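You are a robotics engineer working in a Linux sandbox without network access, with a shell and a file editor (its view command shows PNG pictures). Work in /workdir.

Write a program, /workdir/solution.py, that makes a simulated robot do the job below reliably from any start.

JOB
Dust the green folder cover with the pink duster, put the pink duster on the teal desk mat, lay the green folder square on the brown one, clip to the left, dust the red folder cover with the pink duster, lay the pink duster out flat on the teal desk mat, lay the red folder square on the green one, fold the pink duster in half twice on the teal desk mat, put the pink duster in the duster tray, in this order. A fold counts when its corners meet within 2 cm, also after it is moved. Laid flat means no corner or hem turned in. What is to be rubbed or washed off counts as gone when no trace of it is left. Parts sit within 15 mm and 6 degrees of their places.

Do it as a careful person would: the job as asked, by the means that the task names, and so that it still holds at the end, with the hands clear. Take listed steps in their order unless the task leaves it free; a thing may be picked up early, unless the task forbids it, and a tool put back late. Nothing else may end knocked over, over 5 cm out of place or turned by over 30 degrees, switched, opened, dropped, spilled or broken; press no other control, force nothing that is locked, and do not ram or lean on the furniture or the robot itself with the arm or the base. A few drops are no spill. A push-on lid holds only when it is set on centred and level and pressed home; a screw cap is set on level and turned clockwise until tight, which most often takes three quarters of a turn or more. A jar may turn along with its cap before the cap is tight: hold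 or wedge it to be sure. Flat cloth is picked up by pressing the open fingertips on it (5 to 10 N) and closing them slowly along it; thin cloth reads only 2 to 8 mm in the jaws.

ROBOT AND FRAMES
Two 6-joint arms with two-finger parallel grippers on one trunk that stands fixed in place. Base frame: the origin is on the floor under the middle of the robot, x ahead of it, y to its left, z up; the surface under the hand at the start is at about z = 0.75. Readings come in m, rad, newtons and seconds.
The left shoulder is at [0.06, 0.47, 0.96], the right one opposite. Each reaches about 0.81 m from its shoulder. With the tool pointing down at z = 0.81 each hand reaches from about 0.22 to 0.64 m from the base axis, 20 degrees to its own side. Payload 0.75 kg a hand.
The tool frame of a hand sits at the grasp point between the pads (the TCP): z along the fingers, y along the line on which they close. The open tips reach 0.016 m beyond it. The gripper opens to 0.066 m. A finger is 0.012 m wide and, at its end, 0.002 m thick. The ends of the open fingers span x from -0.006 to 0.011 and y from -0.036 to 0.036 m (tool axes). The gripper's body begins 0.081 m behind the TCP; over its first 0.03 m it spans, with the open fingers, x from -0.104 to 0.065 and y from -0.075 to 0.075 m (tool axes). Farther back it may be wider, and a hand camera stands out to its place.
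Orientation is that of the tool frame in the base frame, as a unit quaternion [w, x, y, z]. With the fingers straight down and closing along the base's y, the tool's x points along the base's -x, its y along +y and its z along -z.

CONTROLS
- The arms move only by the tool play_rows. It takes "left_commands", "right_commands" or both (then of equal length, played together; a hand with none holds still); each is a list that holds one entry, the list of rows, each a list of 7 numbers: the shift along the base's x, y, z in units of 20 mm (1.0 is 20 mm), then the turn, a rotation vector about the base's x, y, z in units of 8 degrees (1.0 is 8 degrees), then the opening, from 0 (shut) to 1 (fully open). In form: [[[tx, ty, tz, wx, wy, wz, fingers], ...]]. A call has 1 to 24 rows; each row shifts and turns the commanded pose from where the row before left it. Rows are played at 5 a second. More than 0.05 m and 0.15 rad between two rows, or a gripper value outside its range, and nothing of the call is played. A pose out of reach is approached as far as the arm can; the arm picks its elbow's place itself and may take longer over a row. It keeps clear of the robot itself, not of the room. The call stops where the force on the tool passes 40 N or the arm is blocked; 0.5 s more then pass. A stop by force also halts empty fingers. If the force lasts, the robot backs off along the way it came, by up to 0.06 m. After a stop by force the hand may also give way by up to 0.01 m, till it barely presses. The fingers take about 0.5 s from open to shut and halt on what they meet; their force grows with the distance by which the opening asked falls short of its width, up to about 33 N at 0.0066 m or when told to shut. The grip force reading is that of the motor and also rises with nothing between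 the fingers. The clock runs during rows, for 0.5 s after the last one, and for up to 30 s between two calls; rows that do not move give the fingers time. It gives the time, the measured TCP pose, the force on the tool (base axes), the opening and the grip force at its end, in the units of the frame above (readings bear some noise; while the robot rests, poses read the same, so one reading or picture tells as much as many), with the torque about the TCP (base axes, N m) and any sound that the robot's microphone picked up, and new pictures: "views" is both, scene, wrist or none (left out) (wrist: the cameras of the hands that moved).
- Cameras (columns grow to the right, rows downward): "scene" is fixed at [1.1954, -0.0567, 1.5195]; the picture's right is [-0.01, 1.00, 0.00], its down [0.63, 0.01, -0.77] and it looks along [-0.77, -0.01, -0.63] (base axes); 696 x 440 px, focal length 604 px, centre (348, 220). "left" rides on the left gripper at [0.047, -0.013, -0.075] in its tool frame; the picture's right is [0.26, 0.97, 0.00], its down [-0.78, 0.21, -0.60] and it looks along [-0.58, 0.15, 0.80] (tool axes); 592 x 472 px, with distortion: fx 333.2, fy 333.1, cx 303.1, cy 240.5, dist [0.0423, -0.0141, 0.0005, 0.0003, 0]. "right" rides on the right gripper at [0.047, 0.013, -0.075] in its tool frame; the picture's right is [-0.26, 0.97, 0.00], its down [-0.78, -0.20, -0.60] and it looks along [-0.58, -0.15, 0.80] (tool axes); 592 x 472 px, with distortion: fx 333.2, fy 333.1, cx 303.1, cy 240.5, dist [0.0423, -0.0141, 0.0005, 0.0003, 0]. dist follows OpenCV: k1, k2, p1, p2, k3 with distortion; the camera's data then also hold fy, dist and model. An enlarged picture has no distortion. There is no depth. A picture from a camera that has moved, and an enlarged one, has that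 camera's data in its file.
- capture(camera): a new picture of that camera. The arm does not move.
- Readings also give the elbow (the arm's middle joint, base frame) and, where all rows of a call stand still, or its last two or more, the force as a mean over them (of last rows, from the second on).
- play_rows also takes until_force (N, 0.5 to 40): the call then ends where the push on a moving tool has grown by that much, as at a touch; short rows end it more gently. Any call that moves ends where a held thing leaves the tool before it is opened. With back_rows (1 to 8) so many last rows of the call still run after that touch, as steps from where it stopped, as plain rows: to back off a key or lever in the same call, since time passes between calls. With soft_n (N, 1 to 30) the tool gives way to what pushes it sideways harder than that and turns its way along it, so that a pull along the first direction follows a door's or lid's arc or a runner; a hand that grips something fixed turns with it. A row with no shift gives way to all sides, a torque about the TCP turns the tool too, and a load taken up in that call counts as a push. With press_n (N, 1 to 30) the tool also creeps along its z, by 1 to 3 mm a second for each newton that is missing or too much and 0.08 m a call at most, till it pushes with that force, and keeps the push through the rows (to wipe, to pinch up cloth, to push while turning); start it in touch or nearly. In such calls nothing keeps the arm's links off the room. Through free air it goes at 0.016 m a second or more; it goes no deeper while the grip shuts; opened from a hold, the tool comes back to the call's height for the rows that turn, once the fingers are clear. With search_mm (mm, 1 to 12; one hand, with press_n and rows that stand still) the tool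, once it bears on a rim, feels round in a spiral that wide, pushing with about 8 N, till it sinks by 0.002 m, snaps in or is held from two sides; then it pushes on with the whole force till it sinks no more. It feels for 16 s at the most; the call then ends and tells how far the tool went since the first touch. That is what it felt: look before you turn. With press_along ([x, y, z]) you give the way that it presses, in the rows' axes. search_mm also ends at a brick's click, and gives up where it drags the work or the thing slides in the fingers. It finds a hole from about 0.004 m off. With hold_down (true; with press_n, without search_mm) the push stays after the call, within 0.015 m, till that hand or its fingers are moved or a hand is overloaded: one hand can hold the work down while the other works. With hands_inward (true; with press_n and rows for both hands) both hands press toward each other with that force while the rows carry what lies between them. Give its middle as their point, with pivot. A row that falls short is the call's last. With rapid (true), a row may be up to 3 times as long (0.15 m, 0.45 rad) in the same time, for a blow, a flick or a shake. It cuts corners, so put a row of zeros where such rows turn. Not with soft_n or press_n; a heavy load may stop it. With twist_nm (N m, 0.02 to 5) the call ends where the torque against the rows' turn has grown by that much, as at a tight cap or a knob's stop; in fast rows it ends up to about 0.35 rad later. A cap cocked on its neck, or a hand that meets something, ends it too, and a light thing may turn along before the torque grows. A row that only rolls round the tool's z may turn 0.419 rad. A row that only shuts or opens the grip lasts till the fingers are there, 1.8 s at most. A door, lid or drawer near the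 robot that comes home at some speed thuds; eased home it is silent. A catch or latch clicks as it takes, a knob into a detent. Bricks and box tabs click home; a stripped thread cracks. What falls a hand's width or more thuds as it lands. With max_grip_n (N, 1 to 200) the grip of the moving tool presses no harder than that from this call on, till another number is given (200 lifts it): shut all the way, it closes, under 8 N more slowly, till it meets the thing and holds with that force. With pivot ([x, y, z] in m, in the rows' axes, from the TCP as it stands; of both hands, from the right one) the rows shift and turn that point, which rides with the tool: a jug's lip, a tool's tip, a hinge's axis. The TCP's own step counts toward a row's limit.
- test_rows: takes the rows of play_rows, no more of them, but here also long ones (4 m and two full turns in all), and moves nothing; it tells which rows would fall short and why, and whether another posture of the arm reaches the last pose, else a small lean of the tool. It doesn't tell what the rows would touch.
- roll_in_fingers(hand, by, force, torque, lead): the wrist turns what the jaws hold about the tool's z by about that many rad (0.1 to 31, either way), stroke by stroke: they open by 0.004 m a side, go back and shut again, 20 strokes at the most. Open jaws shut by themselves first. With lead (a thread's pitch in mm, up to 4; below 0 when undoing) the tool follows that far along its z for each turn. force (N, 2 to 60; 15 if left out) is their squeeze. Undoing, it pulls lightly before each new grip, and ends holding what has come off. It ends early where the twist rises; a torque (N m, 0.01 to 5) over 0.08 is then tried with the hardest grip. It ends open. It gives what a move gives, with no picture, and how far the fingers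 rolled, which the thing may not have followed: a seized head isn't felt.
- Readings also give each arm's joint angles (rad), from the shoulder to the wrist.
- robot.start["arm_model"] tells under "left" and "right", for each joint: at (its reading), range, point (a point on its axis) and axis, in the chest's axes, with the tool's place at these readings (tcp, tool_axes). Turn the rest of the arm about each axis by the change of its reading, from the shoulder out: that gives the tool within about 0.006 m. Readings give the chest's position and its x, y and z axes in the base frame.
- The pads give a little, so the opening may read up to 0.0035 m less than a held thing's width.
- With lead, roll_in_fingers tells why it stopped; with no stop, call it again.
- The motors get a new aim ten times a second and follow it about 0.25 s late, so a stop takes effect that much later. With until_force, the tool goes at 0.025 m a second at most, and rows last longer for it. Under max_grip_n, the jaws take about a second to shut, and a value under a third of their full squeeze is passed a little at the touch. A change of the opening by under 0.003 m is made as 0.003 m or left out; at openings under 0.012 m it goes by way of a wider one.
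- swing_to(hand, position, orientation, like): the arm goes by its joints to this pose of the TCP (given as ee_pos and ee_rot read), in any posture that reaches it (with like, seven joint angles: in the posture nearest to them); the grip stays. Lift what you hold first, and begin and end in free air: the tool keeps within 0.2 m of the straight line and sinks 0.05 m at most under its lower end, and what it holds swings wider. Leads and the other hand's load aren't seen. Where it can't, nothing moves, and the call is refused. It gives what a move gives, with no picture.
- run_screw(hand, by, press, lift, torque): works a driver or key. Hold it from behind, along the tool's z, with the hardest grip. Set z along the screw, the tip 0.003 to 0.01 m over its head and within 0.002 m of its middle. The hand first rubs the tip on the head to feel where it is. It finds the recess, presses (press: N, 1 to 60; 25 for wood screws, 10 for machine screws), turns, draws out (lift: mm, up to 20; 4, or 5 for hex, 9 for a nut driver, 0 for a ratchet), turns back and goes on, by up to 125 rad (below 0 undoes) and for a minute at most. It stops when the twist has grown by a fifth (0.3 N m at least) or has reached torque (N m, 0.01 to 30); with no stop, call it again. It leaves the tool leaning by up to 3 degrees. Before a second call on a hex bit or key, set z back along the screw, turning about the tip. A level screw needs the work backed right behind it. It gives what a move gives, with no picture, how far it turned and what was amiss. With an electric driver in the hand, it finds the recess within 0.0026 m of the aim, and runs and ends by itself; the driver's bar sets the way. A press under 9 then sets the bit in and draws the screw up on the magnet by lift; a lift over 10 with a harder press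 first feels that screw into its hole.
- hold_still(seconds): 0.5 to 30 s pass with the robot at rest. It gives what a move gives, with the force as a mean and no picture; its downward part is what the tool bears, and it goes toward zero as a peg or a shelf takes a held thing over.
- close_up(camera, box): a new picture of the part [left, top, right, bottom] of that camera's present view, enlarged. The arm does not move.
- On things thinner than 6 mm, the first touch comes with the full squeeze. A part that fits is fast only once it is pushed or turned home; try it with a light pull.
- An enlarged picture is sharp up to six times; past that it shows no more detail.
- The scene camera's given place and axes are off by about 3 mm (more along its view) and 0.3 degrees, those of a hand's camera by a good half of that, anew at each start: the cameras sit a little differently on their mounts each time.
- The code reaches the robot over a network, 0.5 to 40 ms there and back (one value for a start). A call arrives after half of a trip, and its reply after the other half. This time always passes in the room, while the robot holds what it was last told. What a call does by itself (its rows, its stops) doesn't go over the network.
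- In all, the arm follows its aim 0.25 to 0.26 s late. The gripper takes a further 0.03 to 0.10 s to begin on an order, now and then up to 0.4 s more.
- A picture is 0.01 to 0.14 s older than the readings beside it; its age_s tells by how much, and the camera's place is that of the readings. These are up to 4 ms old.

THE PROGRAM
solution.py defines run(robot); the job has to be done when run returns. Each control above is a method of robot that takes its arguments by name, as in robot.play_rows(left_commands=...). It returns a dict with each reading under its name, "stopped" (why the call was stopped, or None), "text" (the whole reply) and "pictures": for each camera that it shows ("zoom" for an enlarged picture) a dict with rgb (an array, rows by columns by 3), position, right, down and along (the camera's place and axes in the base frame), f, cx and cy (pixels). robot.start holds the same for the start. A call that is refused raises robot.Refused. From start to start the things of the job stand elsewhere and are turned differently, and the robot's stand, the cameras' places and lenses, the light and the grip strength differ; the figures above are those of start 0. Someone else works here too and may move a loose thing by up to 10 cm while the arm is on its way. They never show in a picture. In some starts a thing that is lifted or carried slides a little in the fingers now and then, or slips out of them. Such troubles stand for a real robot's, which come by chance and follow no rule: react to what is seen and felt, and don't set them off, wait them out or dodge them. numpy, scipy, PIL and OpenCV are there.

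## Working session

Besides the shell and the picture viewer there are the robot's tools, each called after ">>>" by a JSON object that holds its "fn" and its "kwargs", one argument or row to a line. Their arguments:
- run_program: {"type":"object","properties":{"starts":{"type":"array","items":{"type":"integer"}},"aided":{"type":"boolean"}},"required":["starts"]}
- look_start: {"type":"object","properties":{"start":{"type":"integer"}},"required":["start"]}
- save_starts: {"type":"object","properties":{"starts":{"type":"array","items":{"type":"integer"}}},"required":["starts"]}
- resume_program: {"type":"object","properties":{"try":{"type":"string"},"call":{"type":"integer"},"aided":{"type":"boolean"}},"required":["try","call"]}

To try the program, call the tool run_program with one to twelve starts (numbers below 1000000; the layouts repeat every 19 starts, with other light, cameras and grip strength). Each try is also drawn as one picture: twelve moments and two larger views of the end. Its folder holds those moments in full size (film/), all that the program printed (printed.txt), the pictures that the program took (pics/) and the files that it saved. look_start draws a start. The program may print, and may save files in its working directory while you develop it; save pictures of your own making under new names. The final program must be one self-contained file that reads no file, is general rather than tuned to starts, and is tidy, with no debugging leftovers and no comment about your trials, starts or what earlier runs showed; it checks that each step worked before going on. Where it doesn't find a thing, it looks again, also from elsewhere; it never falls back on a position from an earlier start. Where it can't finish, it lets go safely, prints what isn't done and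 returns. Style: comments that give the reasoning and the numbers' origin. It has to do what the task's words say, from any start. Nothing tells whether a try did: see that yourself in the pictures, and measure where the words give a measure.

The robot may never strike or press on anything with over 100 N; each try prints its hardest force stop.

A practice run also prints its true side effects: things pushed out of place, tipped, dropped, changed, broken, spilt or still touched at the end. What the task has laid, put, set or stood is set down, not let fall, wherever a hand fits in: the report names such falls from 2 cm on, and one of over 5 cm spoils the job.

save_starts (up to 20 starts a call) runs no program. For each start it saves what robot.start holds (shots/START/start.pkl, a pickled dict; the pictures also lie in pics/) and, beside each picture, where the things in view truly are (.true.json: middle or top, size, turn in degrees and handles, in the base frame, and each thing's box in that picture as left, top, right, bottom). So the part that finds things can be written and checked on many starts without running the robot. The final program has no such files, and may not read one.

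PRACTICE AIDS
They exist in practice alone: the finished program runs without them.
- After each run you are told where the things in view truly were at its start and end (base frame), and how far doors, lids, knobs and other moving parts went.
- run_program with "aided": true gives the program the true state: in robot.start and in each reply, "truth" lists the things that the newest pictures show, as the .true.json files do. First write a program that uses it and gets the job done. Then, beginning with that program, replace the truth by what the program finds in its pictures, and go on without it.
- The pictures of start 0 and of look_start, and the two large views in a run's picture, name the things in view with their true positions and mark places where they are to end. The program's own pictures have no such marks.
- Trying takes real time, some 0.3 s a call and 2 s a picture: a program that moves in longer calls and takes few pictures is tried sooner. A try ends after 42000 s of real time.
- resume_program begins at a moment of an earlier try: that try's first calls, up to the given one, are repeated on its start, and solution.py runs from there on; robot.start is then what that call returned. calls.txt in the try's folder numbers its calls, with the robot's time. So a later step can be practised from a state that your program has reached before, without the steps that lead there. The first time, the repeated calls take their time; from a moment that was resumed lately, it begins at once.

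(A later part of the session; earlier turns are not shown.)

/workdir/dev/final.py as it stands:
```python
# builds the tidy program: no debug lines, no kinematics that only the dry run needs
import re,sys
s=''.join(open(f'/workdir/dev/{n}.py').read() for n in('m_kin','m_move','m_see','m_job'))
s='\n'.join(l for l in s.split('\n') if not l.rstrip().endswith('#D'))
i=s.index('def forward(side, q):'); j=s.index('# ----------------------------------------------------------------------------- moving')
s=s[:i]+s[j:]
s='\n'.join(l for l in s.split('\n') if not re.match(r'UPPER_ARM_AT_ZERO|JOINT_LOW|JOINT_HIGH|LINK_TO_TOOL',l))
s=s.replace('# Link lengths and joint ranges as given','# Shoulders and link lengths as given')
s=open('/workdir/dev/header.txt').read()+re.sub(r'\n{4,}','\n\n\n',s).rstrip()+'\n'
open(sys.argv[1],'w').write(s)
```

>>> {"fn": "run_program", "kwargs": {
  "starts": [11002,11005,11011,11012,11013,11014,11017,11018],
  "aided": true
}}

```text
start 11002: the program ran to its end; ended at 211 s after 146 calls; force stops 0; side effects: duster is still touched; picture: runs/029_start11002/film.png
truly, at the start (base frame, m): pink duster middle [0.489, -0.089, 0.759], its own corners [[0.357, 0.059, 0.758], [0.351, -0.233, 0.757], [0.62, -0.237, 0.757], [0.625, 0.042, 0.757]], 98% lying open; green folder cover middle [0.44, 0.258, 0.812], turned to -0.0 degrees (shut 0.0, open 182.0); teal desk mat top [0.489, -0.088, 0.754], turned -91.0 degrees; green folder middle [0.444, 0.271, 0.806], turned -86.0 degrees; red folder cover middle [0.439, 0.286, 0.798], turned to -0.0 degrees (shut 0.0, open 182.0); red folder middle [0.443, 0.299, 0.792], turned -87.0 degrees; teal desk mat middle [0.489, -0.088, 0.752], turned -91.0 degrees; duster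 tray middle [0.444, 0.284, 0.767], turned -87.0 degrees
truly, at the end (base frame, m): pink duster middle [0.169, -0.003, 1.033], its own corners [[0.178, 0.137, 1.16], [0.184, -0.141, 1.172], [0.156, -0.148, 0.909], [0.145, 0.143, 0.905]], 21% lying open; green folder cover middle [0.435, 0.261, 0.812], turned to -0.0 degrees (shut 0.0, open 182.0); teal desk mat top [0.489, -0.088, 0.754], turned -91.0 degrees; green folder middle [0.439, 0.275, 0.806], turned -87.0 degrees; red folder cover middle [0.433, 0.289, 0.798], turned to -0.0 degrees (shut 0.0, open 182.0); red folder middle [0.437, 0.303, 0.792], turned -88.0 degrees
truly, parts that move: green folder cover turns from 0 (shut) to 182 (open) degrees: -0 at the start, -0 to -0 on the way, -0 at the end; red folder cover turns from 0 (shut) to 182 (open) degrees: -0 at the start, -0 to -0 on the way, -0 at the end; stationery drawer slides from 0 (shut) to 270 (open) mm: 0 at the start, 0 to 0 on the way, 0 at the end; brown folder cover turns from 0 (shut) to 182 (open) degrees: -0 at the start, -0 to -0 on the way, -0 at the end; grey folder cover turns from 0 (shut) to 182 (open) degrees: -0 at the start, -0 to -0 on the way, -0 at the end
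The green folder has gone along with the duster.
Done.

start 11005: the program ran to its end; ended at 209 s after 147 calls; force stops 0; side effects: duster is still touched; picture: runs/029_start11005/film.png
truly, at the start (base frame, m): pink duster middle [0.43, -0.185, 0.759], its own corners [[0.296, -0.04, 0.758], [0.295, -0.332, 0.757], [0.564, -0.331, 0.757], [0.564, -0.053, 0.757]], 98% lying open; green folder cover middle [0.381, 0.138, 0.812], turned to -0.0 degrees (shut 0.0, open 182.0); teal desk mat top [0.43, -0.185, 0.754], turned -90.0 degrees; green folder middle [0.386, 0.151, 0.806], turned -92.0 degrees; red folder cover middle [0.382, 0.166, 0.798], turned to -0.0 degrees (shut 0.0, open 182.0); red folder middle [0.387, 0.179, 0.792], turned -93.0 degrees; duster tray middle [0.387, 0.164, 0.767], turned -93.0 degrees; teal desk mat middle [0.43, -0.185, 0.752], turned -90.0 degrees; index card middle [0.66, 0.22, 0.751], turned -87.0 degrees
truly, at the end (base frame, m): pink duster middle [0.172, 0.002, 1.03], its own corners [[0.18, 0.138, 1.163], [0.189, -0.141, 1.168], [0.148, -0.143, 0.908], [0.146, 0.15, 0.903]], 20% lying open; green folder cover middle [0.377, 0.139, 0.812], turned to -0.0 degrees (shut 0.0, open 182.0); teal desk mat top [0.43, -0.185, 0.754], turned -90.0 degrees; green folder middle [0.382, 0.152, 0.806], turned -94.0 degrees; red folder cover middle [0.38, 0.164, 0.798], turned to -0.0 degrees (shut 0.0, open 182.0); red folder middle [0.386, 0.177, 0.792], turned -96.0 degrees
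truly, parts that move: green folder cover turns from 0 (shut) to 182 (open) degrees: -0 at the start, -0 to -0 on the way, -0 at the end; red folder cover turns from 0 (shut) to 182 (open) degrees: -0 at the start, -0 to -0 on the way, -0 at the end; stationery drawer slides from 0 (shut) to 270 (open) mm: 0 at the start, 0 to 0 on the way, 0 at the end; brown folder cover turns from 0 (shut) to 182 (open) degrees: -0 at the start, -0 to -0 on the way, -0 at the end; grey folder cover turns from 0 (shut) to 182 (open) degrees: -0 at the start, -0 to -0 on the way, -0 at the end
The green folder has gone along with the duster.
Done.

start 11011: the program ran to its end; ended at 218 s after 157 calls; force stops 0; side effects: duster is still touched; picture: runs/029_start11011/film.png
truly, at the start (base frame, m): pink duster middle [0.444, -0.244, 0.759], its own corners [[0.304, -0.105, 0.758], [0.316, -0.396, 0.757], [0.585, -0.383, 0.757], [0.572, -0.105, 0.757]], 99% lying open; green folder cover middle [0.381, 0.088, 0.812], turned to -0.0 degrees (shut 0.0, open 182.0); teal desk mat top [0.444, -0.243, 0.754], turned -88.0 degrees; green folder middle [0.385, 0.102, 0.806], turned -89.0 degrees; red folder cover middle [0.381, 0.116, 0.798], turned to -0.0 degrees (shut 0.0, open 182.0); red folder middle [0.385, 0.13, 0.792], turned -90.0 degrees; duster tray middle [0.385, 0.114, 0.767], turned -90.0 degrees; teal desk mat middle [0.444, -0.243, 0.752], turned -88.0 degrees; index card middle [0.66, 0.17, 0.751], turned -87.0 degrees; rubber stamp middle [0.76, 0.18, 0.789], turned -85.0 degrees
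truly, at the end (base frame, m): pink duster middle [0.178, -0.003, 1.041], its own corners [[0.191, 0.128, 1.167], [0.188, -0.14, 1.171], [0.122, -0.133, 0.92], [0.145, 0.147, 0.928]], 22% lying open; green folder cover middle [0.382, 0.087, 0.812], turned to -0.0 degrees (shut 0.0, open 182.0); teal desk mat top [0.444, -0.243, 0.754], turned -88.0 degrees; green folder middle [0.387, 0.101, 0.806], turned -92.0 degrees; red folder cover middle [0.383, 0.115, 0.798], turned to -0.0 degrees (shut 0.0, open 182.0); red folder middle [0.388, 0.129, 0.792], turned -93.0 degrees
truly, parts that move: green folder cover turns from 0 (shut) to 182 (open) degrees: -0 at the start, -0 to -0 on the way, -0 at the end; red folder cover turns from 0 (shut) to 182 (open) degrees: -0 at the start, -0 to -0 on the way, -0 at the end; brown folder cover turns from 0 (shut) to 182 (open) degrees: -0 at the start, -0 to -0 on the way, -0 at the end; grey folder cover turns from 0 (shut) to 182 (open) degrees: -0 at the start, -0 to -0 on the way, -0 at the end
The green folder has gone along with the duster.
Done.

start 11012: the program ran to its end; ended at 251 s after 170 calls; force stops 0; side effects: duster is still touched; picture: runs/029_start11012/film.png
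truly, at the start (base frame, m): pink duster middle [0.48, -0.085, 0.759], its own corners [[0.346, 0.06, 0.758], [0.345, -0.232, 0.757], [0.614, -0.231, 0.757], [0.614, 0.047, 0.757]], 98% lying open; green folder cover middle [0.499, 0.243, 0.812], turned to -0.0 degrees (shut 0.0, open 182.0); teal desk mat top [0.48, -0.085, 0.754], turned -90.0 degrees; green folder middle [0.504, 0.257, 0.806], turned -90.0 degrees; red folder cover middle [0.499, 0.271, 0.798], turned to -0.0 degrees (shut 0.0, open 182.0); red folder middle [0.504, 0.285, 0.792], turned -91.0 degrees; teal desk mat middle [0.48, -0.085, 0.752], turned -90.0 degrees; duster tray middle [0.504, 0.269, 0.767], turned -91.0 degrees
truly, at the end (base frame, m): pink duster middle [0.173, 0.004, 1.041], its own corners [[0.18, 0.139, 1.188], [0.182, -0.137, 1.17], [0.157, -0.128, 0.903], [0.163, 0.155, 0.934]], 18% lying open; green folder cover middle [0.506, 0.241, 0.812], turned to -0.0 degrees (shut 0.0, open 182.0); teal desk mat top [0.48, -0.085, 0.754], turned -90.0 degrees; green folder middle [0.51, 0.255, 0.806], turned -87.0 degrees; red folder cover middle [0.533, 0.266, 0.798], turned to -0.0 degrees (shut 0.0, open 182.0); red folder middle [0.537, 0.28, 0.792], turned -87.0 degrees
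truly, parts that move: green folder cover turns from 0 (shut) to 182 (open) degrees: -0 at the start, -0 to -0 on the way, -0 at the end; red folder cover turns from 0 (shut) to 182 (open) degrees: -0 at the start, -0 to -0 on the way, -0 at the end; stationery drawer slides from 0 (shut) to 270 (open) mm: 0 at the start, 0 to 0 on the way, 0 at the end; brown folder cover turns from 0 (shut) to 182 (open) degrees: -0 at the start, -0 to -0 on the way, -0 at the end; grey folder cover turns from 0 (shut) to 182 (open) degrees: -0 at the start, -0 to -0 on the way, -0 at the end
The green folder has gone along with the duster.
The duster is working loose.
Done.

start 11013: the program ran to its end; ended at 233 s after 154 calls; force stops 0; side effects: index card was pushed out of place; duster is still touched; picture: runs/029_start11013/film.png
truly, at the start (base frame, m): pink duster middle [0.484, -0.095, 0.759], its own corners [[0.355, 0.055, 0.758], [0.344, -0.237, 0.757], [0.613, -0.245, 0.757], [0.622, 0.033, 0.757]], 99% lying open; green folder cover middle [0.477, 0.244, 0.812], turned to -0.0 degrees (shut 0.0, open 182.0); teal desk mat top [0.484, -0.095, 0.754], turned -92.0 degrees; green folder middle [0.481, 0.257, 0.806], turned -88.0 degrees; red folder cover middle [0.476, 0.272, 0.798], turned to -0.0 degrees (shut 0.0, open 182.0); red folder middle [0.481, 0.285, 0.792], turned -89.0 degrees; teal desk mat middle [0.484, -0.095, 0.752], turned -92.0 degrees; duster tray middle [0.481, 0.27, 0.767], turned -89.0 degrees
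truly, at the end (base frame, m): pink duster middle [0.178, -0.004, 1.032], its own corners [[0.182, 0.134, 1.166], [0.182, -0.136, 1.172], [0.125, -0.124, 0.919], [0.147, 0.132, 0.906]], 17% lying open; green folder cover middle [0.474, 0.24, 0.812], turned to -0.0 degrees (shut 0.0, open 182.0); teal desk mat top [0.484, -0.095, 0.754], turned -92.0 degrees; green folder middle [0.478, 0.254, 0.806], turned -90.0 degrees; red folder cover middle [0.473, 0.268, 0.798], turned to -0.0 degrees (shut 0.0, open 182.0); red folder middle [0.478, 0.281, 0.792], turned -91.0 degrees
truly, parts that move: green folder cover turns from 0 (shut) to 182 (open) degrees: -0 at the start, -0 to -0 on the way, -0 at the end; red folder cover turns from 0 (shut) to 182 (open) degrees: -0 at the start, -0 to -0 on the way, -0 at the end; stationery drawer slides from 0 (shut) to 270 (open) mm: 0 at the start, 0 to 0 on the way, 0 at the end; brown folder cover turns from 0 (shut) to 182 (open) degrees: -0 at the start, -0 to -0 on the way, -0 at the end; grey folder cover turns from 0 (shut) to 182 (open) degrees: -0 at the start, -0 to -0 on the way, -0 at the end
The green folder has gone along with the duster.
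Done.

start 11014: the program ran to its end; ended at 216 s after 148 calls; force stops 0; side effects: duster is still touched; picture: runs/029_start11014/film.png
truly, at the start (base frame, m): pink duster middle [0.555, -0.09, 0.759], its own corners [[0.417, 0.052, 0.758], [0.425, -0.24, 0.757], [0.694, -0.231, 0.757], [0.685, 0.047, 0.757]], 98% lying open; green folder cover middle [0.494, 0.242, 0.812], turned to -0.0 degrees (shut 0.0, open 182.0); teal desk mat top [0.556, -0.089, 0.754], turned -88.0 degrees; green folder middle [0.499, 0.256, 0.806], turned -90.0 degrees; red folder cover middle [0.494, 0.27, 0.798], turned to -0.0 degrees (shut 0.0, open 182.0); red folder middle [0.499, 0.284, 0.792], turned -91.0 degrees; duster tray middle [0.499, 0.268, 0.767], turned -91.0 degrees; teal desk mat middle [0.556, -0.089, 0.752], turned -88.0 degrees; stationery drawer middle [0.464, 0.0, 0.637], slid to 0.0 (shut 0.0, open 0.27)
truly, at the end (base frame, m): pink duster middle [0.163, 0.005, 1.033], its own corners [[0.179, 0.139, 1.163], [0.179, -0.137, 1.173], [0.154, -0.138, 0.908], [0.133, 0.152, 0.91]], 21% lying open; green folder cover middle [0.494, 0.245, 0.812], turned to -0.0 degrees (shut 0.0, open 182.0); teal desk mat top [0.556, -0.089, 0.754], turned -88.0 degrees; green folder middle [0.499, 0.258, 0.806], turned -91.0 degrees; red folder cover middle [0.496, 0.271, 0.798], turned to -0.0 degrees (shut 0.0, open 182.0); red folder middle [0.502, 0.284, 0.792], turned -92.0 degrees
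truly, parts that move: green folder cover turns from 0 (shut) to 182 (open) degrees: -0 at the start, -0 to -0 on the way, -0 at the end; red folder cover turns from 0 (shut) to 182 (open) degrees: -0 at the start, -0 to -0 on the way, -0 at the end; stationery drawer slides from 0 (shut) to 270 (open) mm: 0 at the start, 0 to 0 on the way, 0 at the end; brown folder cover turns from 0 (shut) to 182 (open) degrees: -0 at the start, -0 to -0 on the way, -0 at the end; grey folder cover turns from 0 (shut) to 182 (open) degrees: -0 at the start, -0 to -0 on the way, -0 at the end
The green folder has gone along with the duster.
Done.

start 11017: the program ran to its end; ended at 240 s after 162 calls; force stops 0; side effects: index card was pushed out of place; duster is still touched; picture: runs/029_start11017/film.png
truly, at the start (base frame, m): pink duster middle [0.479, -0.088, 0.759], its own corners [[0.343, 0.056, 0.758], [0.346, -0.236, 0.757], [0.615, -0.231, 0.757], [0.612, 0.047, 0.757]], 100% lying open; green folder cover middle [0.419, 0.259, 0.812], turned to -0.0 degrees (shut 0.0, open 182.0); teal desk mat top [0.479, -0.087, 0.754], turned -89.0 degrees; green folder middle [0.424, 0.273, 0.806], turned -89.0 degrees; red folder cover middle [0.419, 0.287, 0.798], turned to -0.0 degrees (shut 0.0, open 182.0); red folder middle [0.424, 0.301, 0.792], turned -90.0 degrees; teal desk mat middle [0.479, -0.087, 0.752], turned -89.0 degrees; duster tray middle [0.424, 0.285, 0.767], turned -90.0 degrees
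truly, at the end (base frame, m): pink duster middle [0.174, 0.003, 1.037], its own corners [[0.187, 0.14, 1.166], [0.186, -0.145, 1.175], [0.16, -0.137, 0.909], [0.174, 0.148, 0.909]], 18% lying open; green folder cover middle [0.417, 0.265, 0.812], turned to -0.0 degrees (shut 0.0, open 182.0); teal desk mat top [0.479, -0.087, 0.754], turned -89.0 degrees; green folder middle [0.421, 0.279, 0.806], turned -86.0 degrees; red folder cover middle [0.424, 0.289, 0.798], turned to -0.0 degrees (shut 0.0, open 182.0); red folder middle [0.427, 0.303, 0.792], turned -86.0 degrees
truly, parts that move: green folder cover turns from 0 (shut) to 182 (open) degrees: -0 at the start, -0 to -0 on the way, -0 at the end; red folder cover turns from 0 (shut) to 182 (open) degrees: -0 at the start, -0 to -0 on the way, -0 at the end; brown folder cover turns from 0 (shut) to 182 (open) degrees: -0 at the start, -0 to -0 on the way, -0 at the end; cleaner spray trigger turns from 0 (shut) to 20 (open) degrees: -0 at the start, -0 to -0 on the way, -0 at the end; grey folder cover turns from 0 (shut) to 182 (open) degrees: -0 at the start, -0 to -0 on the way, -0 at the end
The green folder has gone along with the duster.
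Done.

start 11018: the program ran to its end; ended at 261 s after 174 calls; force stops 0; side effects: index card was pushed out of place; duster is still touched; picture: runs/029_start11018/film.png
truly, at the start (base frame, m): pink duster middle [0.502, -0.092, 0.759], its own corners [[0.37, 0.055, 0.758], [0.365, -0.237, 0.757], [0.634, -0.239, 0.757], [0.638, 0.039, 0.757]], 98% lying open; green folder cover middle [0.486, 0.248, 0.812], turned to -0.0 degrees (shut 0.0, open 182.0); teal desk mat top [0.502, -0.092, 0.754], turned -91.0 degrees; green folder middle [0.491, 0.262, 0.806], turned -90.0 degrees; red folder cover middle [0.487, 0.276, 0.798], turned to -0.0 degrees (shut 0.0, open 182.0); red folder middle [0.492, 0.29, 0.792], turned -91.0 degrees; teal desk mat middle [0.502, -0.092, 0.752], turned -91.0 degrees; duster tray middle [0.491, 0.274, 0.767], turned -91.0 degrees; stationery drawer middle [0.414, 0.0, 0.637], slid to 0.0 (shut 0.0, open 0.27)
truly, at the end (base frame, m): pink duster middle [0.182, -0.01, 1.037], its own corners [[0.195, 0.125, 1.178], [0.193, -0.141, 1.17], [0.171, -0.142, 0.91], [0.176, 0.133, 0.916]], 22% lying open; green folder cover middle [0.488, 0.245, 0.812], turned to -0.0 degrees (shut 0.0, open 182.0); teal desk mat top [0.502, -0.092, 0.754], turned -91.0 degrees; green folder middle [0.494, 0.258, 0.806], turned -94.0 degrees; red folder cover middle [0.489, 0.273, 0.798], turned to -0.0 degrees (shut 0.0, open 182.0); red folder middle [0.495, 0.286, 0.792], turned -95.0 degrees
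truly, parts that move: green folder cover turns from 0 (shut) to 182 (open) degrees: -0 at the start, -0 to -0 on the way, -0 at the end; red folder cover turns from 0 (shut) to 182 (open) degrees: -0 at the start, -0 to -0 on the way, -0 at the end; stationery drawer slides from 0 (shut) to 270 (open) mm: 0 at the start, 0 to 0 on the way, 0 at the end; brown folder cover turns from 0 (shut) to 182 (open) degrees: -0 at the start, -0 to -0 on the way, -0 at the end; grey folder cover turns from 0 (shut) to 182 (open) degrees: -0 at the start, -0 to -0 on the way, -0 at the end
The green folder has gone along with the duster.
Done.
```

```bash
cd /workdir; for d in runs/029_start*; do echo "== $d"; awk '/^#G/{print} /^## drawn/{printf "%s; ", $3" "$4" "$5" /"$6" "$7" "$8} /^### dust/{printf "\n DUST "} /^# push/{printf "%.0f ",$4} /^## wiped/{printf "|%s %s %s| ",$3,$4,$5} /^# dust total/{print substr($0,index($0,"low"),150)}' $d/trace.txt | cut -c1-900; done
```

```text
== runs/029_start11002
#G home [445 273 813] 3.8 goal [545 273 813] 17.8
green[540 271 806]7/0 /red f[537 299; green[538 275 806]8/0 /red f[534 302; green[536 276 806]8/0 /red f[533 304; 
 DUST |green[536 277 806]8/0| green[441 275 806]3/0 /red f[440 303; 2 3 6 6 3 3 7 2 2 11 2 10 |green[438 275 806]3/0| 2 4 5 6 2 3 4 7 5 8 8 2 |green[439 275 806]3/0| low [] changed []
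== runs/029_start11005
#G home [382 151 813] -1.5 goal [452 111 813] -1.5
green[454 98 806]1/0 /red f[454 126; 
 DUST |green[455 98 806]1/0| green[386 143 806]-6/0 /red f[389 171; green[383 148 806]-6/0 /red f[386 176; green[382 151 806]-5/0 /red f[386 176; 2 5 4 4 10 4 8 2 6 8 2 4 |green[382 152 806]-4/0| 2 2 6 4 7 4 6 7 8 8 4 4 |green[382 152 806]-4/0| low [] changed []
== runs/029_start11011
#G home [383 110 813] 0.7 goal [383 160 813] -9.3
green[382 146 806]-10/0 /red f[387 173; 
 DUST |green[381 148 806]-10/0| green[397 98 806]-2/0 /red f[398 126; green[391 99 806]-2/0 /red f[392 127; 4 4 4 6 6 6 7 2 6 10 3 3 |green[387 101 806]-2/0| 3 1 5 4 7 5 7 2 5 9 3 3 |green[387 101 806]-2/0| low [] changed []
== runs/029_start11012
#G home [501 261 813] 0.1 goal [461 281 813] 8.1
green[475 262 806]0/0 /red f[501 286; green[463 275 806]3/0 /red f[491 300; 
 DUST |green[459 279 806]5/0| green[508 255 806]3/0 /red f[536 280; 6 5 2 4 3 5 5 |green[509 255 806]3/0| 5 7 7 3 6 |green[509 255 806]3/0| 5 5 4 5 4 5 7 3 6 7 5 3 |green[510 255 806]3/0| low [] changed []
== runs/029_start11013
#G home [477 257 813] 2.8 goal [562 227 813] -9.2
green[565 207 806]4/0 /red f[563 235; green[562 235 806]-2/0 /red f[563 263; green[571 227 806]-5/0 /red f[573 255; 
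 DUST |green[571 227 806]-5/0| green[479 251 806]-1/0 /red f[479 279; green[477 253 806]-1/0 /red f[478 282; 4 6 6 6 5 5 6 9 3 6 2 4 |green[478 254 806]0/0| 4 4 7 5 5 4 6 4 5 8 5 6 |green[478 254 806]0/0| low [] changed []
== runs/029_start11014
#G home [501 251 813] -0.4 goal [561 251 813] 10.6
green[555 251 806]2/0 /red f[555 279; green[555 251 806]2/0 /red f[555 279; green[554 253 806]2/0 /red f[555 279; 
 DUST |green[553 253 806]2/0| green[501 258 806]-1/0 /red f[504 284; 5 6 2 7 11 4 5 5 3 8 3 6 |green[499 259 806]-1/0| 2 6 6 2 6 4 5 3 6 7 4 6 |green[499 258 806]-1/0| low [] changed []
== runs/029_start11017
#G home [420 275 813] 0.8 goal [550 275 813] 18.8
green[552 271 806]8/0 /red f[548 299; green[547 279 806]9/0 /red f[542 307; green[559 266 806]14/0 /red f[553 293; 
 DUST |green[559 266 806]14/0| green[431 282 806]7/0 /red f[428 309; green[428 276 806]5/0 /red f[427 303; green[422 278 806]4/0 /red f[427 303; 2 1 2 6 6 4 5 3 3 8 2 2 |green[421 279 806]4/0| 3 2 4 2 5 3 8 3 4 8 3 11 |green[421 279 806]4/0| low [] changed []
== runs/029_start11018
#G home [484 275 813] -0.6 goal [574 255 813] -8.6
green[586 226 806]-3/0 /red f[588 254; green[575 240 806]-8/0 /red f[579 268; 
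 DUST |green[573 242 806]-8/0| green[498 252 806]-5/0 /red f[501 279; green[492 257 806]-5/0 /red f[495 284; green[490 259 806]-4/0 /red f[493 287; green[491 259 806]-4/0 /red f[493 287; green[492 259 806]-4/0 /red f[494 287; 2 7 6 6 8 6 8 4 5 5 6 6 |green[493 258 806]-4/0| 4 4 8 5 3 3 5 1 6 7 4 3 |green[494 258 806]-4/0| low [] changed []
```

```bash
cd /workdir; python dev/final.py solution.py && python -m py_compile solution.py && grep -n "#D\|note(\|log(\"\|keep(\|truth" solution.py | head; python -m pyflakes solution.py 2>/dev/null | head; timeout 200 python dev/fake.py 3 2>&1 | tail -6 | cut -c1-200; cp solution.py tmp/final_030.py; mkdir -p tmp/dev_030; cp dev/m_*.py tmp/dev_030/; sed -n '/def wipe/,/def dust/p' solution.py
```

```text
Could not dust the green cover: dust is left on the green cover
Could not dust the green cover: dust is left on the green cover
Could not dust the green cover: dust is left on the green cover
Not done: dust the green cover; put the duster on the mat; lay the green folder on the brown one; dust the red cover; lay the duster out flat; lay the red folder on the green one; put the tray back in
3 t 1870
    def wipe(self, colour, cover, strokes, force):
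        """Carry out the strokes, wherever the cover is moved to meanwhile; returns where it then lies."""
        # A shift of 12 mm shows 6 mm beyond the watch's margin, along at least 10 cm of an edge.
        area = 0.006 * 0.10
        for _ in range(8):
            strokes, began = self.rub(cover, strokes, force - self.eased, self.desk.watch(colour, cover, area))
            loose = bool(strokes) and self.working_loose()
            self.hold_aside()
            was, cover = cover, self.desk.find(colour, cover.middle[2], cover)
            if astray(cover, was, 0.005, 2):
                # What has moved before the duster touched it was moved by someone else, and may stay there.
                self.home, self.eased = (self.home, min(self.eased + 1.5, 2.5)) if began else (cover, self.eased)
            elif not loose:
                # A false alarm, as from a reflection, would come again.
                area *= 3
            dragged = astray(cover, self.home, 0.025, 6)
            if loose or dragged:
                print(f"The {colour} folder has gone along with the duster." if dragged else "The duster is working loose.")
                self.regrips -= loose
                self.lay_down()
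                if dragged:
                    self.draw_back(colour, cover, self.home)
                self.take_near_corners()
                self.hold_aside()
                self.home = cover = self.desk.find(colour, cover.middle[2], self.home)
            if loose or astray(cover, was, 0.025, 6):
                self.heights = None
            if not strokes:
                return cover
        raise Failed(f"the {colour} folder does not stay put")

    def dust(self, colour, height):
```

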